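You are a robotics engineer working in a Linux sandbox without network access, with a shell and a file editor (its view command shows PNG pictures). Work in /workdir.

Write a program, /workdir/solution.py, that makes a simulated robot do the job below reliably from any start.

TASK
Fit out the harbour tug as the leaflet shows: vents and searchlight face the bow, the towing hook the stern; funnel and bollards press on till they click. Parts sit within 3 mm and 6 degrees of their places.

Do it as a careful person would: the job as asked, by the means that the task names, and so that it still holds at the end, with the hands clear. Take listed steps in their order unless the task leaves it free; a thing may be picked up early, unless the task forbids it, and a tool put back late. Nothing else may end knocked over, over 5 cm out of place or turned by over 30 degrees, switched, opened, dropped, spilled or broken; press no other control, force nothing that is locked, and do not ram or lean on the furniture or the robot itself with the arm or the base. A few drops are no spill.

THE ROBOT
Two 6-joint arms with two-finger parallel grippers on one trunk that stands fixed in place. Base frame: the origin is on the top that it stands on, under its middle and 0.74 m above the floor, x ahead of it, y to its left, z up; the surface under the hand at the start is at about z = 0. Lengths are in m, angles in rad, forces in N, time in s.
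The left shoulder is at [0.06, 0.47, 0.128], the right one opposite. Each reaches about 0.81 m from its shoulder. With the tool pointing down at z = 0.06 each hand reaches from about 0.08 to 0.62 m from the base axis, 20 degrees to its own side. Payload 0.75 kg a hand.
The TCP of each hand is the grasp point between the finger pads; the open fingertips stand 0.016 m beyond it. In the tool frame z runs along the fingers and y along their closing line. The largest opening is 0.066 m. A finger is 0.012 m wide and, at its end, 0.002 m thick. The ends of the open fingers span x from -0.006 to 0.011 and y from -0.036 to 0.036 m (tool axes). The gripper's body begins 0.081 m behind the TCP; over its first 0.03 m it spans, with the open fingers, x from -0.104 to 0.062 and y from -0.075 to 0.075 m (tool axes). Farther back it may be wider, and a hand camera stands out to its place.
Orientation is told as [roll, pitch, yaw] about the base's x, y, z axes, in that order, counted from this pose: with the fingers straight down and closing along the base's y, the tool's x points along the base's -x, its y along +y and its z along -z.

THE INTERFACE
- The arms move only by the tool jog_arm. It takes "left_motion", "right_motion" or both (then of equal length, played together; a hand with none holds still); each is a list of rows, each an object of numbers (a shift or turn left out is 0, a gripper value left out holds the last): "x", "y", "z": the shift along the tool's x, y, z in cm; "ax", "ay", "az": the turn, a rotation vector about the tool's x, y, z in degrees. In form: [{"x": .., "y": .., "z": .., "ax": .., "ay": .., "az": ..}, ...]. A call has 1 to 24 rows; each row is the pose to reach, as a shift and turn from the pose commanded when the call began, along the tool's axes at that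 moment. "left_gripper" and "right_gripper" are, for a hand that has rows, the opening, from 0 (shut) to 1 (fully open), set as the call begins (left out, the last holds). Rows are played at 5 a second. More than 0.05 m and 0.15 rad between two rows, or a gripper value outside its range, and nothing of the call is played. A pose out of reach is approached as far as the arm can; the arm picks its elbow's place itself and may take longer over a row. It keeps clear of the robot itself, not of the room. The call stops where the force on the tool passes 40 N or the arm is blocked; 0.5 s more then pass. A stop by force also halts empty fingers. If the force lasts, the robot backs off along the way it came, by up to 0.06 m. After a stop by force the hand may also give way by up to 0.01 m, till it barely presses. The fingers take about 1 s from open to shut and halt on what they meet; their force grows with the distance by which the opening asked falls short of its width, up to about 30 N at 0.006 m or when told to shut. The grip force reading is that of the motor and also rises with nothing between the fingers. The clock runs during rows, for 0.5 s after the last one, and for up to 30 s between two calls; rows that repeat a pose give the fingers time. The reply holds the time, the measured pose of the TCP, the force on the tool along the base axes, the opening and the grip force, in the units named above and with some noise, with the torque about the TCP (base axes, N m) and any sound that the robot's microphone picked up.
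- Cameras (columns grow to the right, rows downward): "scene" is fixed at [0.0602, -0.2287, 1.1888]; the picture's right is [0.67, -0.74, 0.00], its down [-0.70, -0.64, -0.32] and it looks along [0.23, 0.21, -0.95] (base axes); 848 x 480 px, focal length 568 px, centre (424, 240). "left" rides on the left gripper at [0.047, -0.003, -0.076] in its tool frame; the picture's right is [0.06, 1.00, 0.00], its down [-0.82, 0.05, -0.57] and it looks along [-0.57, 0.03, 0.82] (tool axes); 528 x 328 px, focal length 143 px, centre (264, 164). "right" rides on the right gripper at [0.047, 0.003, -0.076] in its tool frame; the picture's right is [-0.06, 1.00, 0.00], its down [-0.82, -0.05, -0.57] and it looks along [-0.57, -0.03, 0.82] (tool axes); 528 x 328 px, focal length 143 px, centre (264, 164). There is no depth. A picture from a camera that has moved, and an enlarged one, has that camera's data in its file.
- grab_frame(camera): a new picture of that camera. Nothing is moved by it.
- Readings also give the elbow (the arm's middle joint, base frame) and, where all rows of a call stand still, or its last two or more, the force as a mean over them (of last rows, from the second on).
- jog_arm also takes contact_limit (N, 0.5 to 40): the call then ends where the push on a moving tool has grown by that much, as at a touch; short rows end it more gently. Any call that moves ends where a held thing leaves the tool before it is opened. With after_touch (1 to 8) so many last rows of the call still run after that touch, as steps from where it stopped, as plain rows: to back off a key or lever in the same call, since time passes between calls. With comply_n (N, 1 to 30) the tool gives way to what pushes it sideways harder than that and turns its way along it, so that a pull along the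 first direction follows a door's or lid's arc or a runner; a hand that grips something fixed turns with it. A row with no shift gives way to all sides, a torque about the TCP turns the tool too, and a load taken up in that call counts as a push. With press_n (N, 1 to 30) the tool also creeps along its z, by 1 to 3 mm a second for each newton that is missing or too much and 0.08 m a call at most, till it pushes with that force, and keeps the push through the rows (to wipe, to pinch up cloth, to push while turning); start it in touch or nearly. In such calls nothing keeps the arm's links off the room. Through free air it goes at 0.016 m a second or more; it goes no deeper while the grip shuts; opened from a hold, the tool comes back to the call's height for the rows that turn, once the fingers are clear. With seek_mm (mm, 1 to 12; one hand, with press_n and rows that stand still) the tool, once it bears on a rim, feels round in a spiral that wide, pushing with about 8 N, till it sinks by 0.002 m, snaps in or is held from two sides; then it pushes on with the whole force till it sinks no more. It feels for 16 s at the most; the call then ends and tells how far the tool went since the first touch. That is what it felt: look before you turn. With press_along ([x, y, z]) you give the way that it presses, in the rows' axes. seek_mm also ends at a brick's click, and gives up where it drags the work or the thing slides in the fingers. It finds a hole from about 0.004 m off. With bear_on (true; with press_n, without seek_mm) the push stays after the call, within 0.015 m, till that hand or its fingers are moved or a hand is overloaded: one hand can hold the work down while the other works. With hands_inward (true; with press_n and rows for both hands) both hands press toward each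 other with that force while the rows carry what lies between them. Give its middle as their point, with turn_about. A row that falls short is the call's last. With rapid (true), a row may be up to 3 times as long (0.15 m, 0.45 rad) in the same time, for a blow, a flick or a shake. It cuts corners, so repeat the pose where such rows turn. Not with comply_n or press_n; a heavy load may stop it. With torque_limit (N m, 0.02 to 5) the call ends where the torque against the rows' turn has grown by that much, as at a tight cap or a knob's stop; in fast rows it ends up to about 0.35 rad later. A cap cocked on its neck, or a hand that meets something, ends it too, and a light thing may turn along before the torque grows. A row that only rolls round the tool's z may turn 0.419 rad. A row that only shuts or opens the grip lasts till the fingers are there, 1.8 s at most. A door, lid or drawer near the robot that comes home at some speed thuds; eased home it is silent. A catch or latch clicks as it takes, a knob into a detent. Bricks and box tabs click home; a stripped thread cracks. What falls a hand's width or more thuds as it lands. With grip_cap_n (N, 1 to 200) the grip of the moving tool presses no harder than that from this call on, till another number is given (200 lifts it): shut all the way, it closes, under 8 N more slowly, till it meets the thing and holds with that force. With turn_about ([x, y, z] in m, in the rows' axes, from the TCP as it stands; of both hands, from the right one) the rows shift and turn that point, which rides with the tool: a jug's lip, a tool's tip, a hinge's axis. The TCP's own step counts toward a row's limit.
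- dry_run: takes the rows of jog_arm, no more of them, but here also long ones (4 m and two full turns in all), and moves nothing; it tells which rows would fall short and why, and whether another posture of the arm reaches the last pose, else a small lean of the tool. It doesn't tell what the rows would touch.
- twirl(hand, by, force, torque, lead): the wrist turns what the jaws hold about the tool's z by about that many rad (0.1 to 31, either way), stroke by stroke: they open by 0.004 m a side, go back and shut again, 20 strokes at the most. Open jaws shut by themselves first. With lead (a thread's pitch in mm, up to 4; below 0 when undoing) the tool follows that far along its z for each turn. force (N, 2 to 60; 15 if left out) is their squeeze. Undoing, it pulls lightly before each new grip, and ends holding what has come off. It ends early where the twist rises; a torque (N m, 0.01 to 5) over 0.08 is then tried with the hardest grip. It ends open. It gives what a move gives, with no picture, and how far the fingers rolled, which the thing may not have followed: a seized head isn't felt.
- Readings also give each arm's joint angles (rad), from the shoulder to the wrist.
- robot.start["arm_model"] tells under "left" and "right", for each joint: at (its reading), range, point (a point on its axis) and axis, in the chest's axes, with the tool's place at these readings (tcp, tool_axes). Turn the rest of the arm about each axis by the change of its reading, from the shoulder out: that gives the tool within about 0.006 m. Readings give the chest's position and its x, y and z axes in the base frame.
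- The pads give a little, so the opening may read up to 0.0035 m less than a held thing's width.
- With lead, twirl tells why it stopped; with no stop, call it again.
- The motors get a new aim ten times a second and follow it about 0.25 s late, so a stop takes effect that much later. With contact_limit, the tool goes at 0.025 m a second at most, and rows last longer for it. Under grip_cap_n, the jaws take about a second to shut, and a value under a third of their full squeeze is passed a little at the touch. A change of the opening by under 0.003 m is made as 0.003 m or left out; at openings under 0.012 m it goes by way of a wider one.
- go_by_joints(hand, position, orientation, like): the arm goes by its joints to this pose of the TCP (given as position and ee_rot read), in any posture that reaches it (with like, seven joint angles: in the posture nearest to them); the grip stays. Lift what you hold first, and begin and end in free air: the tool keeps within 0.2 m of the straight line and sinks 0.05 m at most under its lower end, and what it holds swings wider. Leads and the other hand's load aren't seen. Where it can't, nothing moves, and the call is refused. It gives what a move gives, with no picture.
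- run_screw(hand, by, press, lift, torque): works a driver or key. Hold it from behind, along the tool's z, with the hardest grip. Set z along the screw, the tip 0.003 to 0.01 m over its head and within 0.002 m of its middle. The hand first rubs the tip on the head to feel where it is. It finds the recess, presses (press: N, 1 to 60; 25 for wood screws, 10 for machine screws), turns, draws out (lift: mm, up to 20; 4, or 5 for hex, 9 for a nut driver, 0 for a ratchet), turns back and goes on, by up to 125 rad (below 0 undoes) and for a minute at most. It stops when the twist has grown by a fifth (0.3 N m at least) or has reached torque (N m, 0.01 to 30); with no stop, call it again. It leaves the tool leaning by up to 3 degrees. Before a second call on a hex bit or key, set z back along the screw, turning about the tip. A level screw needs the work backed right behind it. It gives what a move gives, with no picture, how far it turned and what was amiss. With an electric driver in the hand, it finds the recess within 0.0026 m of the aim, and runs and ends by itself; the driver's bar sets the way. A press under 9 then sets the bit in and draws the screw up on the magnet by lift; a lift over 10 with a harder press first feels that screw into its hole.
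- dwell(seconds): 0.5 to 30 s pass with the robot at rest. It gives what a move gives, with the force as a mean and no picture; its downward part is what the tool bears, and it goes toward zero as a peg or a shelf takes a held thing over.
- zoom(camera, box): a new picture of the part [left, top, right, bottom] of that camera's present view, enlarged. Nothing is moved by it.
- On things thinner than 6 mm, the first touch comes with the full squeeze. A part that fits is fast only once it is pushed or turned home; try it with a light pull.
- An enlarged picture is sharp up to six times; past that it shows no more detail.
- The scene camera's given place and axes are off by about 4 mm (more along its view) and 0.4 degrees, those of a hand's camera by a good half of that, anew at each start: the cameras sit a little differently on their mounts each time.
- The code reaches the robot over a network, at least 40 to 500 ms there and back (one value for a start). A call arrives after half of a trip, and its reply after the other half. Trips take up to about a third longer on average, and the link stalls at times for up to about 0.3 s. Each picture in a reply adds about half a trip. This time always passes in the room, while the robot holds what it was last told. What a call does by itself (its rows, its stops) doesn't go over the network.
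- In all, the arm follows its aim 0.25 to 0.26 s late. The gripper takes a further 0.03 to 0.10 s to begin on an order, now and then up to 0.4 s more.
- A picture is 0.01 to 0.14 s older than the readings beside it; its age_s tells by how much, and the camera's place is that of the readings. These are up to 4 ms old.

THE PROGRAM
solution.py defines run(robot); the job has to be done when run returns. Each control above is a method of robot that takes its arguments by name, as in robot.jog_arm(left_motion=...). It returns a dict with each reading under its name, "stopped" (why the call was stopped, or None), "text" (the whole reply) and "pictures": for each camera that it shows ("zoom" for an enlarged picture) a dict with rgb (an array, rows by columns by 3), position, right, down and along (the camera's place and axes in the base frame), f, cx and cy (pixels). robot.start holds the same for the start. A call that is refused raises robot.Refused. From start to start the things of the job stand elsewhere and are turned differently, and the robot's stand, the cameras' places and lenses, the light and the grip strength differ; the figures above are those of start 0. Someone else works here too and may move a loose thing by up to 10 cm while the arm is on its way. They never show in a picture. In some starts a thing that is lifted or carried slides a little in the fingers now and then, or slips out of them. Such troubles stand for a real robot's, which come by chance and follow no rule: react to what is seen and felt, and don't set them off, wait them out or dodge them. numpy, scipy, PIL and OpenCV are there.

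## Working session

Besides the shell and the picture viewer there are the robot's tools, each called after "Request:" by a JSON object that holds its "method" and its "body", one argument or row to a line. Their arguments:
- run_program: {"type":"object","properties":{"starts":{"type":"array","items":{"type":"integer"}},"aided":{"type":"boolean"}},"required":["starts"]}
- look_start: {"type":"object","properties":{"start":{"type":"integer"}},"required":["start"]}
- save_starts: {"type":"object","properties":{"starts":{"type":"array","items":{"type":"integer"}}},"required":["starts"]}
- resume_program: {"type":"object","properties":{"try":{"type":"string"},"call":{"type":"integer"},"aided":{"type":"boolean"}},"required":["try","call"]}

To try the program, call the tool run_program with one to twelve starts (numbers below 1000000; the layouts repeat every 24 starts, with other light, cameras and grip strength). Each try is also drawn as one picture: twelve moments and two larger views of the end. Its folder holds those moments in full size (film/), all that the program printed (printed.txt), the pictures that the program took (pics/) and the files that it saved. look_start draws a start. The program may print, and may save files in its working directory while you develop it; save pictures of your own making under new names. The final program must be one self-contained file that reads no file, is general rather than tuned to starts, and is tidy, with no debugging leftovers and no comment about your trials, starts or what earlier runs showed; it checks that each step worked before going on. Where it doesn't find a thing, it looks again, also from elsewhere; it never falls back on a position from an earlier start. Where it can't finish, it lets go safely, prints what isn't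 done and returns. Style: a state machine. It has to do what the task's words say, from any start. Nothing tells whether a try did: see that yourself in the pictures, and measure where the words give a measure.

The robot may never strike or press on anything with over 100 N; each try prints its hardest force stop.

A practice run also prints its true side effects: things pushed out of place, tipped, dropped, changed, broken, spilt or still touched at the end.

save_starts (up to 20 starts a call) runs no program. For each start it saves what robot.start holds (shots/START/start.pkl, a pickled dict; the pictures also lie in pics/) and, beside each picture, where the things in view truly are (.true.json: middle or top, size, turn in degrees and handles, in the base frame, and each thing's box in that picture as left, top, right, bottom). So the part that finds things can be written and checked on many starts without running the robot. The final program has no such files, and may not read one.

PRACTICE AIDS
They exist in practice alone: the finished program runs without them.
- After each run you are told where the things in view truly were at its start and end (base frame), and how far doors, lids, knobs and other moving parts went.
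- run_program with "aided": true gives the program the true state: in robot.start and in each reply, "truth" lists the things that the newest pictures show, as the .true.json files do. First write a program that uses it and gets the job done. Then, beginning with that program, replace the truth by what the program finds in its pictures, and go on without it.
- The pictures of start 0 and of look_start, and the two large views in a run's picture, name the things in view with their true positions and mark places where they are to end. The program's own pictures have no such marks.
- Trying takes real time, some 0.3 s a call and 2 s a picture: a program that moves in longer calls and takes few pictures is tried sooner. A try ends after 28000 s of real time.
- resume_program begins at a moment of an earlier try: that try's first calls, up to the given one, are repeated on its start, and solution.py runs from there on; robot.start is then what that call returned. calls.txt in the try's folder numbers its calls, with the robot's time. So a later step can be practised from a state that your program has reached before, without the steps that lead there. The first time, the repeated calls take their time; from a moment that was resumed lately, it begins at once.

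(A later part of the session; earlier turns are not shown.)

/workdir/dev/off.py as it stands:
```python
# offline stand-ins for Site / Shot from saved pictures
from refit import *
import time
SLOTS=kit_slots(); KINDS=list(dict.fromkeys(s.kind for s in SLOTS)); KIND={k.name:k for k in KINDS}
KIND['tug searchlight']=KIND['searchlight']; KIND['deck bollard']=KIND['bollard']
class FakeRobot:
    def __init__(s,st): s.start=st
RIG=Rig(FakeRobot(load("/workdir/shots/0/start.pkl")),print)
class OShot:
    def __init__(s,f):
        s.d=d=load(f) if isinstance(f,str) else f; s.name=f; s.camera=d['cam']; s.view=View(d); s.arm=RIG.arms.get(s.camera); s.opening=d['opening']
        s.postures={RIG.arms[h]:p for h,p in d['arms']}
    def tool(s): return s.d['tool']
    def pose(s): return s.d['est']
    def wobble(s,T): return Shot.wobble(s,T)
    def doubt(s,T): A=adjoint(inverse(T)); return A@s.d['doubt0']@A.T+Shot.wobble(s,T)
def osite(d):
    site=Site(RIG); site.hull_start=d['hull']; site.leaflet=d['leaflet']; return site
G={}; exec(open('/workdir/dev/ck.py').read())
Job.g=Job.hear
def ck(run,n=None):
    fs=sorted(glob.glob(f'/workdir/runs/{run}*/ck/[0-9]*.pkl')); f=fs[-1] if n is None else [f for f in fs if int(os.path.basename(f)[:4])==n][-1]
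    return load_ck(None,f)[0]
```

View /workdir/runs/037_start2035/film.png

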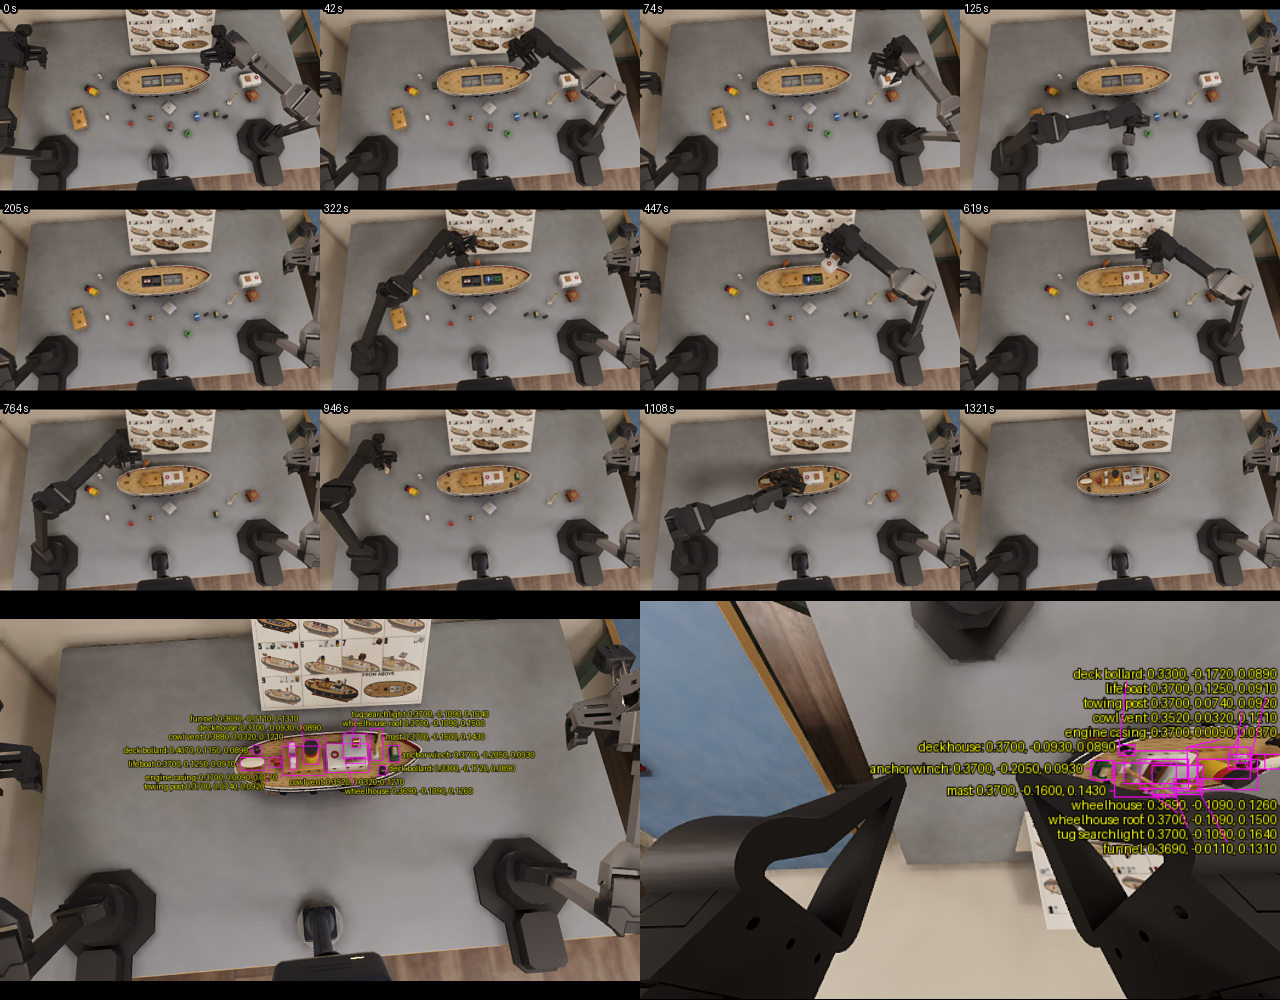

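```bash
cd /workdir && cat src/l_job.py
```

```text
# ---------------------------------------------------------------- the job


class Job:
    """The state machine: each state does one step, checks it, and gives the next state."""

    MOST_TRIES, MOST_PRESSES, MOST_SEARCHES, MOST_TROUBLES = 16, 5, 4, 40
    BUILT_OVER = (2, 3, 7, 8)

    def __init__(self, robot):
        self.rig = Rig(robot, self.hear)
        self.site = Site(self.rig)
        self.arms = list(self.rig.arms.values())
        self.slot = self.move = self.thing = self.arm = self.seat = self.hunch = None
        self.most_fitted = self.tries = self.misses = self.searches = self.troubles = self.repeats = self.pecks = 0
        self.upset = self.quitting = False
        self.stations, self.fits, self.last_seen = [], [], None

    def hear(self, snapped):
        """Notes that the clicking part nearest to a hand has snapped home, or has popped off again."""
        def distance(slot):
            return min(gap(arm.pose(), self.site.place_of(slot))[0] for arm in self.arms)
        if self.site.hull_start is not None:
            slot = min((slot for slot in self.site.slots if slot.kind.clicks), key=distance)
            slot.clicked, slot.reviewed = snapped, False

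    def wake(self):
        for arm in self.arms:
            arm.take_up()
        for arm in self.arms:
            park(self.site, arm)
        return self.find_hull

    def find_hull(self):
        """Looks for the hull from above, or else with the hands' cameras."""
        site = self.site
        if site.find_hull(self.rig.shoot("scene")):
            return self.measure
        for arm in self.arms:
            travel(site, arm, arm.chain.solve(tool_at([0.33, arm.chain.base[1, 3] / 4, 0.3], 0))[0])
            if site.find_hull(self.rig.shoot(arm.side)):
                return self.measure
        return self.give_up

    def measure(self):
        """Finds the leaflet's stand, and how the arms' readings are off."""
        site = self.site
        for arm in self.arms:
            park(site, arm)
        shot = self.rig.shoot("scene")
        site.find_leaflet(shot)
        site.learn_from_hull(self.rig.shoot("scene", apply(site.hull(), HULL.box), 0.03))
        for arm in self.arms:
            calibrate(site, arm)
            park(site, arm)
        site.find_leaflet(shot)
        self.last_seen = site.hull()[:3, 3]
        return self.survey

    def survey(self):
        """Looks over the whole table from above."""
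        site = self.site
        for arm in self.arms:
            park(site, arm)
        site.unseen = table_points(site)
        scan(site, "scene", self.upset)
        return self.inspect

    def inspect(self):
        """Takes a hand's camera to one part that is unsure, or to one place that has been hidden."""
        site = self.site
        unsure = [thing for thing in site.loose() if thing.wants_a_look()]
        if unsure:
            thing = min(unsure, key=lambda thing: min(np.linalg.norm(thing.middle() - arm.pose()[:3, 3]) for arm in self.arms))
            arm = look_at(site, thing.skin(), 0.19 + 0.05 * bool(site.missing()), [thing], thing.eyes)
            thing.eyes.append(self.rig.eye(arm.side if arm else "scene")[:3, 3])
        elif site.missing() and len(site.unseen):
            near = np.linalg.norm(site.unseen[:, None] - site.unseen, axis=2) < 0.07
            best = np.argmax(near.sum(1) / (0.3 + np.linalg.norm(site.unseen - self.last_seen, axis=1)) ** 4)
            arm = look_at(site, site.unseen[near[best]], 0.25)
            site.unseen = site.unseen[np.linalg.norm(site.unseen - site.unseen[best], axis=1) > 0.03]
        else:
            return self.search_deck if site.missing() and self.stations else self.choose
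        if arm:
            scan(site, arm.side, self.upset)
        return self.inspect

    def look_about(self):
        """Looks for a part near the hand, when it isn't where it was thought to be."""
        site, thing = self.site, self.thing
        if thing in site.things:
            site.things.remove(thing)
        self.last_seen, self.upset = thing.middle(), self.upset or thing.kind.slender
        deck_first = self.last_seen[2] > 0.07 and self.misses % 3 < 2
        self.stations = deck_stations(site, self.last_seen, 0.16) if deck_first else []
        if deck_first:
            take_stock_aboard(site, self.rig.shoot(self.arm.side, thing.corners(), 0.04))
        scan(site, self.arm.side, self.upset)
        return self.search_deck

    def search_deck(self):
        """Looks for missing parts on one stretch of the deck."""
        site = self.site
        if not site.missing():
            return self.inspect
        if not self.stations:
            return self.survey
        points = self.stations.pop(0)
        arm = look_at(site, points, 0.2, [slot.thing for slot in site.fitted()], slant=0.25 * self.searches)
        if arm:
            site.learn_from_hull(self.rig.zoom(arm.side, *CLEAR_OF_FINGERS))
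            take_stock_aboard(site, self.rig.shoot(arm.side, points, 0.02))
        return self.search_deck

    def choose(self):
        """Turns to the next slot, once the parts that it would cover have had a second look."""
        site, self.thing, self.move = self.site, None, None
        slot = next((slot for slot in site.slots if not slot.thing), None)
        due = [done for done in site.fitted() if not done.reviewed
               and (not slot or done.step < slot.step and (done.step in self.BUILT_OVER or done.wants_click()))]
        if self.quitting or not slot and not due:
            return self.finish
        self.slot = due[0] if due else slot
        if due:
            return self.review
        if any(thing.wants_a_look() for thing in site.loose()):
            return self.inspect
        if site.missing() and self.searches < (self.MOST_SEARCHES if slot.kind in site.missing() else 1):
            self.searches, self.upset = self.searches + 1, True
            self.stations = deck_stations(site, self.last_seen, 1.0) if slot.kind in site.missing() else []
            return self.survey
        self.tries = 1 if len(site.fitted()) > self.most_fitted else self.tries + 1
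        self.most_fitted = max(self.most_fitted, len(site.fitted()))
        return self.plan_move if site.loose(slot.kind) and self.tries <= self.MOST_TRIES else self.give_up

    def plan_move(self):
        """Plans the next move: one that keeps a later part within reach, or else one for the slot."""
        site, kind, move = self.site, self.slot.kind, None
        for thing in site.loose() if self.slot.step > 2 else ():
            if not move and not thing.vetted and thing.kind is not kind:
                move = forestall(site, thing)
                thing.vetted = not move or self.tries > 5
        if not move:
            self.misses += 1
            move, cost, self.slot = plan(site, kind)
            for thing in site.loose(kind) if cost > 3 * EASY_COST else ():
                other = make_room(site, thing) or (None if move else fetch(site, thing))
                if other:
                    move = other
                    break
            if not move or self.misses % 4 == 0:
                things = [move.thing] if move else site.loose(kind)
                move = next(filter(None, (shove_aside(site, thing) for thing in things if not thing.aboard())), move)
        if not move:
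            for thing in site.loose(kind):
                thing.sure, thing.eyes = thing.aboard(), []
            return self.inspect
        self.move, self.thing, self.arm, self.repeats, self.hunch = move, move.thing, move.arm, 0, None
        return self.shove if isinstance(move, Shove) else self.approach

    def shove(self):
        """Slides a part that the fingers can't get round to a freer place."""
        site, thing, arm, take = self.site, self.thing, self.arm, self.move.take
        go_above(site, take, take.empty, take.opening)
        before = thing.middle()
        if look_again(site, self.rig.shoot(arm.side, thing.corners(), 0.03), thing):
            if np.linalg.norm(thing.middle() - before) > 5 * MM:
                return self.choose
            self.upset = True
            for tool in [shifted(take.tool, 0.01 * unit(take.empty)), take.tool] + self.move.tools:
                go(arm, tool, 0.008)
        return self.look_about

    def approach(self):
        """Takes the hand near the part, and has a last look at how that lies."""
        site, thing, move, planned = self.site, self.thing, self.move, self.move.take
        go_above(site, planned, planned.empty, planned.opening)
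        held, room = inverse(thing.pose) @ planned.tool, Room(site.solids([thing]))
        tight = room.for_hand(planned.tool[None], planned.opening)[0]
        if not look_again(site, self.rig.shoot(self.arm.side, thing.corners(), 0.03), thing):
            return self.look_about
        tool, room = thing.pose @ held, Room(site.solids([thing]))
        take = Stance(room, thing.kind, thing.pose).best_access(self.arm, tool[None], [planned.grip], move.width)
        self.repeats += 1
        if not take or take.cost > planned.cost + EASY_COST or self.repeats > 3:
            shift, turn = gap(tool, planned.tool)
            if shift > 4 * MM or turn > 5 * DEG or room.for_hand(planned.tool[None], planned.opening)[0] < tight - 3 * MM:
                return self.choose
            planned.tool = shifted(planned.tool, apply(tool, PAD[:3, 3]) - apply(planned.tool, PAD[:3, 3]))
            return self.pick
        shift, turn = gap(shifted(take.tool, take.empty), shifted(planned.tool, planned.empty))
        move.take = take
        return self.approach if shift > 0.012 or turn > 0.15 else self.pick

    def pick(self):
        thing, arm, take = self.thing, self.arm, self.move.take
        go(arm, shifted(take.tool, take.empty))
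        if thing.aboard():
            self.site.doubt_fitted()
        if not grasp(take, thing, self.move.width):
            self.upset = True
            arm.shunned.append(take.tool)
            arm.set_fingers(take.opening)
            go(arm, shifted(take.tool, take.empty))
            return self.look_about
        thing.holder, arm.load, self.repeats = arm, thing, 0
        for shift in take.loaded:
            go(arm, shifted(take.tool, shift))
        return self.carry

    def carry(self):
        """Takes the part to just over its target, or over the open table if it sits badly in the fingers."""
        move, arm = self.move, self.arm
        self.repeats += 1
        leave = self.repeats < 5 and move.target.access_with(arm, self.thing.grip, move.width)
        if not leave or leave.cost > move.worst_leave:
            move.target, leave = place_for_load(self.site, arm, move.width) or way_back(self.site, move)
            move.worst_leave = leave.cost + 2 * EASY_COST
        move.leave = leave
        go_above(self.site, leave, leave.loaded[-1])
        return self.align

    def align(self):
        """Looks at how the part sits in the fingers, and at where it is to go."""
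        site, move, arm, thing = self.site, self.move, self.arm, self.thing
        if is_empty(arm, move.width):
            raise Trouble("the part is gone from the fingers")
        if not study_grip(site, arm) and move.target.seated and self.tries < 3:
            return self.put_aside
        shift, turn = gap(move.leave.grip, thing.grip)
        if (shift > 4 * MM or turn > 6 * DEG) and self.repeats < 6:
            return self.carry
        self.seat = move.leave.tool @ move.leave.grip
        if move.target.seated:
            self.seat = study_ground(site, arm, self.slot) @ inverse(move.target.pose) @ self.seat
            self.hunch, self.pecks = (self.hunch, self.pecks) if self.hunch else (Hunch(), 0)
            return self.insert if not self.slot.bearer or self.slot.bearer.reviewed else self.put_aside
        take_stock(site, self.rig.shoot(arm.side, apply(self.seat, thing.model.box), 0.04))
        room, leave = Room(site.solids()), move.leave
        if min(room.for_load(self.seat[None], thing.model), room.for_hand(leave.tool[None], leave.opening)) < LEAST_ROOM:
            return self.put_aside if self.repeats < 8 else self.set_down
        return self.set_down

    def put_aside(self):
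        """Gives up on the target, so that the part is carried to the open table."""
        self.repeats = max(self.repeats, 5)
        return self.carry

    def set_down(self):
        thing, arm = self.thing, self.arm
        tool = self.seat @ inverse(thing.grip)
        go(arm, shifted(tool, 0.008 * UP))
        bear_down(arm, shifted(tool, -MM * UP), 1.0, 0.006)
        thing.pose, thing.cov = self.seat, level_doubt(self.seat, 3, 0.5, 0.4, 4)
        thing.moves, thing.vetted, thing.holder = thing.moves + 1, True, None
        self.let_go(0.0)
        return self.choose

    def insert(self):
        """Makes one try at the seat; after a miss the grip is looked at anew."""
        site, thing, arm, slot = self.site, self.thing, self.arm, self.slot
        self.pecks += 1
        if try_seat(site, arm, slot, self.seat, self.hunch, 5.0 if thing.kind.clicks else 5.0 + min(2 * self.tries, 8)):
            if slot.bearer and not thing.kind.clicks:
                self.seat = site.home_of(slot)
                take_up_play(arm, self.seat)
            site.fit_into(slot, thing)
            self.fits = []
            self.let_go(1.5)
            return self.verify
        study_grip(site, arm)
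        shift, turn = gap(self.move.leave.grip, thing.grip)
        if self.pecks % 6 and shift < 4 * MM and turn < 6 * DEG:
            return self.insert
        go(arm, shifted(arm.pose(), 0.02 * UP))
        arm.take_up()
        if self.pecks >= 12 + 2 * min(self.tries, 4):
            arm.shunned.append(self.move.leave.tool)
            return self.put_aside
        return self.carry

    def let_go(self, force):
        """Centres the part, opens the fingers while it bears on its seat with a force, and draws the hand away."""
        arm, leave = self.arm, self.move.leave
        nudge = np.clip(1.5 * (self.seat - arm.pose() @ self.thing.grip)[:3, 3], -MM, MM) * [1, 1, 0]
        arm.load, self.misses = None, 0
        arm.slide(shifted(arm.pose(), nudge), push=-force * UP)
        here = arm.pose()
        arm.set_fingers(leave.opening)
        if gap(here, arm.pose())[0] > 1.5 * MM:
            ease_to(arm, here, (1.0, 1.0, 1.0), 2)
        go(arm, shifted(here, leave.empty))

    def review(self):
        """Goes for a second look at a fitted part, from a side that shows its height."""
        site, thing = self.site, self.slot.thing
        self.thing, self.slot.reviewed, thing.eyes, self.fits = thing, True, [], []
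        if not seen_aslant(site, self.arm, thing):
            self.arm = look_at(site, thing.skin(), 0.18, [thing], slant=0.7) or self.arm
        return self.verify

    def verify(self):
        """Looks whether the part sits in its place, and again from elsewhere if it doesn't seem to."""
        site, thing, slot = self.site, self.thing, self.slot
        if self.fits:
            self.arm = look_at(site, thing.skin(), 0.17, [thing], thing.eyes, 0.6) or self.arm
        self.seat = study_ground(site, self.arm, slot)
        shot = self.rig.shoot(self.arm.side, apply(self.seat, thing.model.box), 0.014)
        self.fits.append(study_seated(site, shot, thing, self.seat))
        thing.eyes.append(shot.pose()[:3, 3])
        if sum(1 if fit.seated else -int(borne_out(fit)) for fit in self.fits) < 1:
            if len(self.fits) == 1 and self.move and not borne_out(self.fits[0]):
                return self.feel
            return self.verify if len(self.fits) < 3 + any(fit.seated for fit in self.fits) else self.mend
        play = np.clip((inverse(self.seat) @ self.fits[-1].pose)[:3, 3], -MM, MM) * [0.6, 0.6, 0]
        thing.pose, self.searches = site.place_of(slot) @ frame(play), 0
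        return self.press if slot.wants_click() and slot.presses < self.MOST_PRESSES else self.choose

    def feel(self):
        """Shuts the fingers that have just let go of a part, in case it has stayed on one of them."""
        thing, arm = self.thing, self.arm
        arm.set_fingers(0.0)
        if is_empty(arm, self.move.width):
            arm.set_fingers(self.move.leave.opening)
            return self.verify
        self.slot.clear()
        thing.slot, thing.holder, arm.load, self.repeats = None, arm, thing, 0
        return self.carry

    def mend(self):
        """Decides what is to be done about a part that isn't in its place."""
        thing, slot, fit = self.thing, self.slot, max(self.fits, key=lambda fit: fit.support)
        if borne_out(fit) and on_its_stud(thing.kind, self.seat, fit.pose) and slot.presses < 2 and thing.votes.argmax() == 0:
            return self.press
        slot.clear()
        self.site.doubt_fitted()
        thing.slot, self.upset = None, True
        if not borne_out(fit):
            return self.look_about
        thing.pose = fit.pose
        thing.face_as_seen()
        thing.cov = level_doubt(thing.pose, 1, 1, 2, 2)
        return self.choose

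    def press(self):
        """Presses a part home with the shut fingertips."""
        site, thing, slot = self.site, self.thing, self.slot
        slot.presses, thing.eyes, self.fits, self.move = slot.presses + 1, [], [], None
        access = way_to_press(site, thing)
        if access:
            self.arm = arm = access.arm
            go_above(site, access, access.empty, 0.0)
            top = apply(study_ground(site, arm, slot), thing.kind.crown)
            tool = shifted(access.tool, top - apply(thing.pose, thing.kind.crown))
            touch_top(arm, slot, tool)
            press_home(arm, slot, min(28 + slot.presses, 30) if thing.kind.clicks else 20)
            go(arm, shifted(tool, 0.01 * UP))
            go(arm, shifted(tool, access.empty))
            arm.set_fingers(FULL_OPENING / 2)
            if slot.wants_click():
                arm.shunned.append(access.tool)
        return self.verify

    def recover(self):
        """Gets the arms going again after a step went wrong."""
        site, arm, thing = self.site, self.arm, self.thing
        self.troubles += 1
        self.quitting |= self.troubles > self.MOST_TROUBLES
        if self.troubles > self.MOST_TROUBLES + 6:
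            return self.report
        if arm and arm.load:
            self.rig.call("dwell", seconds=1.0)
            if is_empty(arm, self.move.width):
                thing.pose, thing.holder, arm.load = arm.pose() @ thing.grip, None, None
                return self.find_dropped
        for one in self.arms:
            if one.adrift:
                back_off(site, one)
        if arm and arm.load:
            arm.shunned.append(self.move.leave.tool)
            return self.put_aside if self.quitting else self.carry
        if self.quitting:
            return self.finish
        if self.last_seen is None:
            return self.find_hull if site.hull_start is None else self.measure
        if thing and thing.slot:
            return self.verify
        if self.move:
            self.move.arm.shunned.append(self.move.take.tool)
        return self.inspect

    def find_dropped(self):
        """Frees the hand from which a part has slipped; over its seat, the part may have fallen into place."""
        thing, arm, slot = self.thing, self.arm, self.slot
        self.upset = True
        self.site.things.remove(thing)
        for one in self.arms:
            back_off(self.site, one)
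        arm.set_fingers(FULL_OPENING)
        if not self.move.target.seated or np.linalg.norm((thing.pose - self.move.target.pose)[:2, 3]) > 0.01:
            return self.look_about
        self.site.things.append(thing)
        self.site.fit_into(slot, thing)
        self.fits, self.move = [], None
        return self.verify

    def give_up(self):
        self.quitting = True
        return self.finish

    def finish(self):
        for arm in self.arms:
            park(self.site, arm)
        return self.report

    def report(self):
        undone = [slot.kind.name + (" (no click was heard)" if slot.thing else "")
                  for slot in self.site.slots if not slot.thing or slot.wants_click()]
        print("Not fitted: " + ", ".join(undone) if undone else "The tug is fitted out.")


def run(robot):
    job = Job(robot)
    state = job.wake
    while state:
        try:
            state = state()
        except (Trouble, ValueError, IndexError, cv2.error):
            state = job.recover
```

```bash
cd /workdir && cat src/k_hand.py; sed -n 80,125p src/f_rig.py; cat dev/rE.py
```

```text
# ---------------------------------------------------------------- handling a part

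GENTLE_GRIP, MOST_TURN = 7, 4.2 * DEG


def in_tool(grip, shift, turn):
    """The covariance of a held part's pose from deviations (mm, degrees) along and about the axes at the pads."""
    carry = adjoint(inverse(grip) @ PAD)
    return carry @ spread(shift, turn) @ carry.T


def go(arm, target, pace=0.02, **options):
    stopped = arm.slide(target, pace, **options)
    if stopped:
        raise Trouble(stopped)


def ease_to(arm, target, within, tries):
    """Takes the tool straight to a pose, and corrects what it misses by along the base's axes."""
    for _ in range(tries):
        go(arm, target, 0.012)
        if (np.abs(arm.pose()[:3, 3] - target[:3, 3]) < np.array(within) * MM).all():
            break


def go_above(site, access, shift, opening=None):
    travel(site, access.arm, access.arm.chain.solve(shifted(access.tool, shift))[0], opening)


def back_off(site, arm):
    """Takes a hand that was stopped into free air by the roomiest way."""
    here, room, choices = arm.pose(), Room(site.solids()), []
    arm.adrift = False
    for way in (UP, unit(UP - here[:3, 2]), -here[:3, 2]):
        if arm.straight(here, shifted(here, 0.05 * way)) is not None:
            tools = frames(here[:3, 3] + np.outer([0.01, 0.02, 0.035, 0.05], way), here[:3, :3])
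            choices.append((room.for_hand(tools, arm.opening()).sum(), way))
    if choices and here[2, 3] < 0.28:
        arm.slide(shifted(here, 0.05 * max(choices, key=lambda choice: choice[0])[1]))
    arm.take_up()
    if arm.aim_guessed:
        park(site, arm)


def holds(arm, width):
    return abs(arm.opening() - width + 0.5 * MM) < max(4 * MM, 0.12 * width) and arm.opening() > 2.5 * MM


def is_empty(arm, width):
    return arm.opening() < max(min(width - 6 * MM, 0.5 * width), 2.5 * MM)


def grasp(access, thing, width):
    """Closes the fingers on a part; tells whether they hold it."""
    arm = access.arm
    if abs(arm.opening() - access.opening) > 1.5 * MM:
        arm.set_fingers(access.opening)
    go(arm, shifted(access.tool, 0.012 * unit(access.empty)))
    go(arm, access.tool, 0.012)
    short = arm.pose()[:3, 3] - access.tool[:3, 3]
    if short @ unit(access.empty) > 7 * MM:
        return False
    if (np.abs(short) > [1.5 * MM, 1.5 * MM, 1.2 * MM]).any():
        ease_to(arm, access.tool, (1.5, 1.5, 1.2), 2)
    for _ in range(2):
        if apply(arm.pose(), hand_at(access.opening))[:, 2].min() < 5 * MM and arm.pushes_down() > 8:
            go(arm, shifted(arm.pose(), 1.5 * MM * UP))
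    missed = to_twist(inverse(access.tool @ PAD) @ arm.pose() @ PAD) * [1, 0, 1, 0, 1, 0]
    arm.set_fingers(0.0, GENTLE_GRIP)
    arm.set_fingers(0.0)
    thing.grip = PAD @ inverse(from_twist(missed)) @ inverse(PAD) @ access.grip
    return holds(arm, width)


def study_grip(site, arm):
    """Finds in a picture how the part sits in the fingers; gives the fit, or None if it can't be made out."""
    thing = arm.load
    shot = site.rig.shoot(arm.side, apply(arm.pose() @ thing.grip, thing.model.box), 0.012)
    search, best = Search(site, shot, [thing]), None

    def fit_near(grip, shift, turn):
        cov = in_tool(grip, shift, turn)
        return search.judge(thing.kind, locate(thing.model, search.view, shot.tool() @ grip, cov, 3.0, 3000))

    for margin, *doubt in ((0.0, (0.7, 0.4, 0.7), (1, 1.5, 1)), (0.04, (3, 0.6, 3), (2, 9, 2)), (0.1, (5, 1, 5), (6, 20, 6))):
        if not best or best.support < 0.55 or margin < 0.1:
            fit = fit_near(thing.grip, *doubt)
            fit.traced -= 50 * gap(shot.tool() @ thing.grip, fit.pose)[1]
            best = fit if not best or fit.support > best.support + margin and fit.traced > best.traced else best
    for swing in (45, -45, 80, -80):
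        if best.support < 0.62:
            fit = fit_near(PAD @ frame(axes=rot_y(swing * DEG)) @ inverse(PAD) @ thing.grip, (3, 0.6, 3), (2, 10, 2))
            best = fit if fit.support > max(best.support, 0.4) + 0.15 and fit.score > 1.5 * best.score + 10 else best
    if best.support < 0.42:
        return None
    thing.grip = inverse(shot.tool()) @ best.pose
    return best


def study_ground(site, arm, slot):
    """Where pictures show a slot to be, by the hull and by the part that bears the slot."""
    hull = site.learn_from_hull(site.rig.zoom(arm.side, np.array([264, 110]), 0.67))
    seen = np.eye(4) if hull is None else hull @ inverse(site.hull())
    if slot.bearer:
        bearer = slot.bearer.thing
        search, T = Search(site, site.rig.shoot(arm.side, bearer.corners(), 0.008), [bearer]), seen @ bearer.pose
        doubt = level_doubt(T, 1.3, 0.4, 0.3, 1) + search.shot.wobble(T)
        fit = search.judge(bearer.kind, locate(bearer.model, search.view, T, doubt, 3.0, 1500))
        if fit.support > 0.55 and fit.shown > 0.25 and gap(T, fit.pose)[0] < (1 + 6 * fit.shown) * MM:
            return fit.pose @ slot.place
        if fit.support < 0.4 < fit.shown:
            site.doubt_fitted()
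    return seen @ site.place_of(slot)


def bear_down(arm, target, force, pace=0.01, rest=0):
    """Lowers the tool toward a pose and pushes down with a force; tells how far above the pose it stays."""
    path = arm.straight(arm.pose(), target)
    if path is None:
        raise Trouble("the way leaves the arm's reach")
    stopped = arm.follow(np.r_[path, path[-1:]], pace, push=-force * UP, rest=rest)
    if stopped:
        raise Trouble(stopped)
    return arm.pose()[2, 3] - target[2, 3]


def touch_top(arm, slot, tool):
    """Sets the shut fingertips on a part, again if they land so far off its middle that they would cock it."""
    for _ in range(3):
        ease_to(arm, shifted(tool, (slot.kind.entry + 3 * MM) * UP), (0.8, 0.8, 1.5), 3)
        bear_down(arm, tool, 4.0)
        if slot.clicked or np.linalg.norm((arm.pose() - tool)[:2, 3]) < 1.5 * MM:
            break


def press_home(arm, slot, most):
    """Pushes straight down, harder each time, till a click is heard or the force reads as high as it may."""
    here, force = arm.pose(), 9
    while force < (34 if slot.kind.clicks else 14) and not slot.clicked and arm.pushes_down() < most:
        bear_down(arm, frame([*here[:2, 3], arm.pose()[2, 3] - 0.5 * MM], here[:3, :3]), force, 0.012, 2)
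        force += 4 if arm.pushes_down() < 27 else 2


def rise_over(seat, pose, model):
    """How far the highest corner of a part's underside stands above its seat."""
    return apply(inverse(seat) @ pose, model.box[::2])[:, 2].max()


class Hunch:
    """Where, beside the place that the pictures gave, a seat may truly lie."""

    STEP, CATCH = 0.25 * MM, 1.1 * MM

    def __init__(self):
        self.offsets = np.stack(np.meshgrid(*[np.arange(-20, 21) * self.STEP] * 2, [0.0], indexing="ij"), -1)[:, :, 0]
        squares = (self.offsets ** 2).sum(-1)
        self.odds = np.exp(-0.5 * squares / (0.8 * MM) ** 2) + 0.04 * np.exp(-0.5 * squares / (2 * MM) ** 2)

    def best(self):
        return self.offsets.reshape(-1, 3)[cv2.GaussianBlur(self.odds, (0, 0), 0.7 * self.CATCH / self.STEP).argmax()]

    def rule_out(self, offset):
        self.odds *= 1 - 0.85 / (1 + (np.linalg.norm((self.offsets - offset)[..., :2], axis=-1) / self.CATCH) ** 6)


def try_seat(site, arm, slot, seat, hunch, force):
    """Lowers the held part once where its seat most likely is; tells whether it went all the way down."""
    thing, entry = arm.load, arm.load.kind.entry
    tool = shifted(seat, hunch.best()) @ inverse(thing.grip)
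    ease_to(arm, shifted(tool, (entry + 3.5 * MM) * UP), (0.6, 0.6, 1.5), 3)
    left = bear_down(arm, shifted(tool, max(0.3 * entry, entry - 6 * MM) * UP), 2.5)
    offset, sank = (arm.pose() @ thing.grip - seat)[:3, 3], left < min(0.7 * entry, 6 * MM) - 2.6 * MM
    if sank:
        here = arm.pose()
        bear_down(arm, frame([*here[:2, 3], tool[2, 3]], here[:3, :3]), force, rest=2 * thing.kind.clicks)
        study_grip(site, arm)
        if slot.clicked or rise_over(seat, arm.pose() @ thing.grip, thing.model) < min(0.45 * entry, 3.5 * MM):
            return True
    hunch.rule_out(offset)
    here = arm.pose()
    go(arm, shifted(here, (entry + 4 * MM - apply(inverse(seat) @ here @ thing.grip, thing.model.box)[:, 2].min()) * UP))
    return False


def take_up_play(arm, home):
    """Eases a seated part toward its place on the hull, so that the play of stacked joints doesn't add up."""
    off = (home - arm.pose() @ arm.load.grip)[:3, 3] * [1, 1, 0]
    if np.linalg.norm(off) > 1.2 * MM:
        tool = shifted(arm.pose(), np.clip(off, -2 * MM, 2 * MM))
        ease_to(arm, shifted(tool, 1.5 * MM * UP), (0.6, 0.6, 1.2), 3)
        bear_down(arm, tool, 3.0)


def misplacement(kind, seat, pose):
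    """The shift and the angle by which a part is off its seat, allowing for its equal turns."""
    low = np.minimum(kind.model.centre, [np.inf, np.inf, 0.02])
    shift = apply(pose, low) - apply(seat, low)
    if kind.turns == ROUND:
        return shift, np.arccos(min(seat[:3, 2] @ pose[:3, 2], 1))
    return shift, min(gap(seat @ equal, pose)[1] for equal in kind.equals)


def mishaps(kind):
    """The ways in which a part may have missed its seat: raised, on a rim, or turned on its stud; and the doubt about each."""
    yield frame(0.4 * kind.entry * UP), (1.5, 0.4 * kind.entry / MM, 4.0, 4.0)
    if kind.entry < 6 * MM:
        for way in spin(2, np.arange(4) * np.pi / 2)[:, :, 0]:
            length = np.abs(way) @ kind.model.size
            edge, tilt = frame(-length / 2 * way), from_twist(np.r_[0, 0, 0, 4 * MM / length * np.cross(way, UP)])
            yield shifted(edge @ tilt @ inverse(edge), 1.5 * MM * way), (1.2, 0.6, 1.5, 2.0)
    elif kind.turns < ROUND and kind.model.size[0] < 0.03:
        for turn in (6 * DEG, -6 * DEG):
            yield frame(axes=rot_z(turn)), (0.5, 0.3, 0.5, 2.0)


def study_seated(site, shot, thing, seat):
    """Fits a part at its seat and about it; gives the best fit, which tells whether the part is in its place."""
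    search, kind, fits = Search(site, shot, [thing]), thing.kind, []
    for mishap, doubt in [(np.eye(4), (0.5, 0.3, 0.5, 2.0)), *mishaps(kind)]:
        T = seat @ mishap
        fits.append(search.judge(kind, locate(kind.model, search.view, T, level_doubt(T, *doubt) + shot.wobble(T), 3.0, 2500)))
    needed = fits[0].support + (0.12 if fits[0].support > 0.6 else 0.04)
    best = max((fit for fit in fits if fit.support > needed and fit.traced > fits[0].traced),
               key=lambda fit: fit.support, default=fits[0])
    search.vote(thing, seat, level_doubt(seat, 1, 0.5, 1, 2))
    shift, turn = misplacement(kind, seat, best.pose)
    sight = unit(apply(seat, kind.model.centre) - shot.pose()[:3, 3])
    across, along = np.linalg.norm(np.cross(shift, sight)), abs(shift @ sight)
    near = across < np.clip(0.3 * kind.entry, 1.7 * MM, 2.4 * MM) and along < 3.5 * MM and turn < MOST_TURN
    best.seated = best.support > 0.5 and near and thing.votes.argmax() == 0
    return best


def on_its_stud(kind, seat, pose):
    """Whether a part has entered its seat the right way round, so that a push can take it home."""
    shift, turn = misplacement(kind, seat, pose)
    tilt = np.arccos(min(seat[:3, 2] @ pose[:3, 2], 1))
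    on_the_rim = tilt > (12 if kind.entry > 6 * MM else 5.5) * DEG or shift[2] > kind.entry - MM
    return not on_the_rim and np.linalg.norm(shift[:2]) < 3 * MM and turn < np.hypot(tilt, 0.8 * MOST_TURN)


def seen_aslant(site, arm, thing):
    """Whether a hand's camera has a clear, slanting view of a part from where it is."""
    camera = Camera({**site.rig.wide[arm.side], "rgb": np.empty(site.rig.shapes[arm.side][::-1])}, site.rig.eye(arm.side),
                    site.solids([thing]) + [(solid, arm.pose()) for solid in finger_solids(arm.opening())])
    sight = thing.middle() - camera.pose[:3, 3]
    return (np.linalg.norm(sight) < 0.25 and unit(sight)[2] > -0.85 and unit(sight) @ camera.pose[:3, 2] > 0.75
            and camera.sees(thing.skin()).mean() > 0.7)
        return reach @ self.rig.errors.cov @ reach.T + self.wobble(T)


class Rig:
    """The robot with its latest readings; the listener is told whether each sound was one of snapping on or popping off."""

    def __init__(self, robot, listener):
        self.robot, self.listener, self.reading = robot, listener, dict(robot.start)
        self.arms = {side: Arm(self, side) for side in SIDES}
        self.errors = Errors(self.arms)
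        self.wide = {name: {key: value for key, value in picture.items() if key != "rgb"}
                     for name, picture in robot.start["pictures"].items()}
        self.shapes = {name: np.array(np.shape(picture["rgb"])[1::-1]) for name, picture in robot.start["pictures"].items()}

    def call(self, control, **arguments):
        try:
            reply = getattr(self.robot, control)(**arguments)
        except self.robot.Refused as refusal:
            raise Trouble(f"{control} was refused: {refusal}") from refusal
        if "pictures" not in reply or not reply["pictures"]:
            self.reading.update(reply)
        for sound in re.findall("snap|click|pop", " ".join(re.findall("^heard.*", reply["text"], re.MULTILINE))):
            self.listener(sound != "pop")
        return reply

    def eye(self, camera):
        if camera in self.arms:
            return self.arms[camera].pose() @ self.arms[camera].lens()
        return camera_pose(self.wide[camera]) @ from_twist(self.errors.of("scene"))

    def shoot(self, camera, points=None, border=0.0, most=6.0):
        """Takes a picture, enlarged to show the points with a border (m) round them."""
        shape, lens = self.shapes[camera], self.wide[camera]
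        if points is not None:
            local = apply(inverse(self.eye(camera)), points)
            scale = lens["f"] / np.maximum(local[:, 2:], 0.02)
            at = local[:, :2] * scale + [lens["cx"], lens["cy"]]
            low, high = np.clip((at - border * scale).min(0), 0, shape), np.clip((at + border * scale).max(0), 0, shape)
            share = max(((high - low) / shape).max(), 1 / most)
            if share < 0.95:
                return self.zoom(camera, (low + high) / 2, share)
        return Shot(self, camera, self.call("grab_frame", camera=camera)["pictures"][camera])

    def zoom(self, camera, middle, share):
        shape = self.shapes[camera]
        corner = np.clip(middle - share * shape / 2, 0, (1 - share) * shape)
def run(robot):
    job=begin(robot); state=getattr(job,G['first']); n=0
    try:
        while state and n<700 and not os.path.exists('/workdir/dev/STOP'):
            n+=1
            try: state=step(job,state)
            except Trouble as t: event('TROUBLE',G['state'],job.thing.kind.name if job.thing else '',t); state=job.recover
    except Exception: log(traceback.format_exc()); print(traceback.format_exc()[-300:])
    finish(job)
```

```bash
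cd /workdir && ls runs/037_start2035/pics | wc -l; ls runs/037_start2035/pics | head; cat runs/037_start2035/pics/$(ls runs/037_start2035/pics | grep json | sed -n 100p); awk '$2>470 && $2<860' runs/037_start2035/calls.txt | awk '{printf "%s:%s:%s ", $1,$2,substr($4,1,1)}' | fold -w 220; cat dev/show.py | head -40
```

```text
708
000_left.json
000_left.png
000_right.json
000_right.png
000_scene.json
000_scene.png
006_scene.json
006_scene.png
007_scene.json
007_scene.png
{"position": [0.2403, 0.2544, 0.2626], "right": [-0.5786, 0.8146, -0.0416], "down": [0.7814, 0.5682, 0.258], "along": [0.2339, 0.1167, -0.9652], "f": 855.2, "cx": 786.3, "cy": 601.4, "age_s": 0.093}345:475.2:j 346:475.4:z 347:476.4:j 348:477.5:j 349:478.5:j 350:479.4:j 351:481.8:j 352:483.2:j 353:484.3:j 354:489.2:j 355:489.3:z 356:489.6:z 357:490.8:j 358:491.7:j 359:492.5:j 360:493.8:j 361:494.8:j 362:494.9:z 363:
495.9:j 364:497.1:j 365:498.5:j 366:498.7:z 367:499.7:j 368:501.9:j 369:503.2:j 370:503.3:z 371:503.5:z 372:506.7:j 373:506.8:z 374:508.3:j 375:509.2:j 376:510.5:j 377:512.1:j 378:513.2:j 379:514.2:j 380:516.7:j 381:516.
8:z 382:517.0:z 383:526.6:j 384:526.8:z 385:527.8:j 386:528.9:j 387:529.7:j 388:532.3:j 389:533.8:j 390:534.8:j 391:539.7:j 392:539.8:z 393:540.0:z 394:541.0:j 395:542.0:j 396:542.9:j 397:544.5:j 398:545.7:j 399:549.2:j 
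400:549.3:z 401:550.4:j 402:551.4:j 403:552.5:j 404:555.1:j 405:556.5:j 406:557.5:j 407:563.4:j 408:565.4:j 409:565.5:z 410:565.8:z 411:567.0:j 412:568.0:j 413:569.5:j 414:569.6:z 415:570.7:j 416:572.5:j 417:573.8:j 418:
573.9:z 419:574.1:z 420:578.7:j 421:580.5:j 422:580.7:z 423:582.2:j 424:583.0:j 425:583.9:j 426:585.3:j 427:586.9:j 428:588.8:j 429:591.0:j 430:593.2:j 431:594.7:j 432:595.8:j 433:598.4:j 434:598.5:z 435:598.8:z 436:603.
3:j 437:604.8:j 438:604.9:z 439:606.4:j 440:607.4:j 441:608.9:j 442:610.5:j 443:612.4:j 444:614.4:j 445:615.6:j 446:616.7:j 447:619.4:j 448:619.5:z 449:619.8:z 450:623.0:j 451:623.2:z 452:624.7:j 453:625.8:j 454:627.2:j 
455:628.8:j 456:630.6:j 457:632.9:j 458:634.1:j 459:635.2:j 460:637.6:j 461:637.8:z 462:638.0:z 463:642.6:j 464:644.2:j 465:644.4:z 466:645.9:j 467:646.7:j 468:647.8:j 469:649.4:j 470:651.3:j 471:653.3:j 472:654.6:j 473:
655.6:j 474:658.3:j 475:658.4:z 476:658.7:z 477:661.1:j 478:661.2:z 479:662.8:j 480:663.8:j 481:665.5:j 482:667.3:j 483:669.6:j 484:671.8:j 485:673.3:j 486:674.3:j 487:676.8:j 488:676.9:z 489:677.1:z 490:683.1:j 491:688.
0:j 492:688.1:z 493:689.4:j 494:690.7:j 495:691.5:j 496:694.6:j 497:696.1:j 498:697.3:j 499:702.0:j 500:702.1:z 501:702.3:z 502:703.5:j 503:704.5:j 504:705.4:j 505:707.0:j 506:708.3:j 507:712.0:j 508:712.1:z 509:713.4:j 
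510:714.4:j 511:715.4:j 512:717.8:j 513:719.3:j 514:720.5:j 515:725.2:j 516:725.3:z 517:725.6:z 518:726.9:j 519:728.0:j 520:728.9:j 521:729.9:j 522:731.0:j 523:731.1:z 524:732.1:j 525:733.0:j 526:734.0:j 527:735.1:j 528:
735.2:z 529:736.1:j 530:737.4:j 531:739.0:j 532:739.1:z 533:740.1:j 534:741.8:j 535:742.7:j 536:743.5:j 537:744.8:j 538:744.9:z 539:745.1:z 540:749.5:j 541:750.3:j 542:750.5:z 543:752.0:j 544:753.3:j 545:755.1:j 546:757.
1:j 547:759.2:j 548:760.6:j 549:761.7:j 550:763.9:j 551:764.0:z 552:764.3:z 553:767.8:j 554:772.2:j 555:774.7:j 556:774.8:g 557:775.0:z 558:784.0:j 559:786.4:j 560:791.0:j 561:792.2:j 562:792.4:z 563:793.4:j 564:794.6:j 
565:795.5:j 566:798.1:j 567:799.6:j 568:800.6:j 569:805.5:j 570:806.9:j 571:807.0:z 572:807.3:z 573:808.2:j 574:809.2:j 575:810.1:j 576:811.9:j 577:812.8:j 578:814.2:j 579:819.5:j 580:819.6:z 581:821.3:j 582:822.6:j 583:
823.6:j 584:824.6:j 585:827.7:j 586:829.1:j 587:830.2:j 588:834.8:j 589:835.0:z 590:835.2:z 591:836.3:j 592:837.3:j 593:838.8:j 594:838.9:z 595:839.9:j 596:841.1:j 597:842.1:j 598:843.4:j 599:843.5:z 600:843.7:z 601:847.
1:j 602:850.2:j 603:850.3:z 604:850.5:z 605:853.5:j 606:853.6:z 607:854.7:j 608:855.7:j 609:856.8:j 610:859.6:j # show.py run n n n ... [-o]: pictures with overlay of believed things
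from off import *
run=sys.argv[1]; ims=[]; W=int(os.environ.get('W',528))
for n in sys.argv[2:]:
    f=glob.glob(f'runs/{run}*/d/{int(n):03d}_*.pkl')[0]; d=load(f); v=View(d,d['est'])
    items=[(KIND[t[0]].model,t[1] if t[4] is None else d['tool']@t[4]) for t in d['things'] if t[5] and (t[4] is None or d['tool'] is not None)] if os.environ.get('O') else []
    im=overlay(v,items,1,6) if items else v.rgb[...,::-1].copy()
    cv2.putText(im,os.path.basename(f)[:-4],(3,14),0,.5,(0,255,255),1); ims.append(im)
sheet(ims,'t1.png',min(len(ims),int(os.environ.get('C',3))),W)
```

```bash
cd /workdir && cat > dev/pp.py <<'E'
import sys,glob,cv2,numpy as np,os
run=sys.argv[1]; ims=[]; W=int(os.environ.get('W',420)); C=int(os.environ.get('C',3))
for n in sys.argv[2:]:
    f=glob.glob(f'runs/{run}/pics/{int(n):03d}_*.png')
    if not f: print('none',n); continue
    im=cv2.imread(f[0]); im=cv2.resize(im,(W,int(W*328/528))); cv2.putText(im,os.path.basename(f[0])[:-4],(3,14),0,.5,(0,255,255),1); ims.append(im)
while len(ims)%C: ims.append(ims[0]*0)
cv2.imwrite('t1.png',np.vstack([np.hstack(ims[i:i+C]) for i in range(0,len(ims),C)]))
E
ls runs/037_start2035/pics | grep png | awk -F_ '$1>380 && $1<500' | tr '\n' ' '; python3 dev/pp.py 037_start2035 401 410 415 420 423 436 439 450 452 463 477 490
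```

```text
381_zoom.png 382_zoom.png 384_zoom.png 385_zoom.png 388_zoom.png 397_zoom.png 398_zoom.png 404_zoom.png 408_zoom.png 413_zoom.png 414_zoom.png 416_zoom.png 424_zoom.png 425_zoom.png 427_zoom.png 436_zoom.png 437_zoom.png 444_zoom.png 454_zoom.png 455_zoom.png 459_zoom.png 463_zoom.png 464_zoom.png 467_zoom.png 480_zoom.png 481_zoom.png 484_zoom.png 495_zoom.png 496_zoom.png 498_zoom.png none 401
none 410
none 415
none 420
none 423
none 439
none 450
none 452
none 477
none 490
```

View /workdir/t1.png

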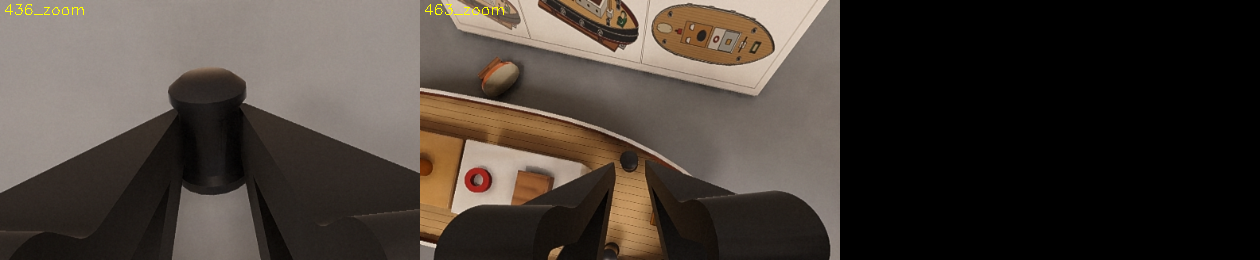

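```bash
cd /workdir && ls runs/037_start2035/pics | grep png | awk -F_ '$1>495 && $1<560' | tr '\n' ' '; python3 dev/pp.py 037_start2035 454 459 464 467 481 484 496 498 510 525 539 538
```

```text
496_zoom.png 498_zoom.png 508_zoom.png 509_zoom.png 512_zoom.png 523_zoom.png 524_zoom.png 526_zoom.png 536_zoom.png 537_zoom.png 541_zoom.png 549_zoom.png 550_zoom.png 557_zoom.png none 510
none 525
none 539
none 538
```

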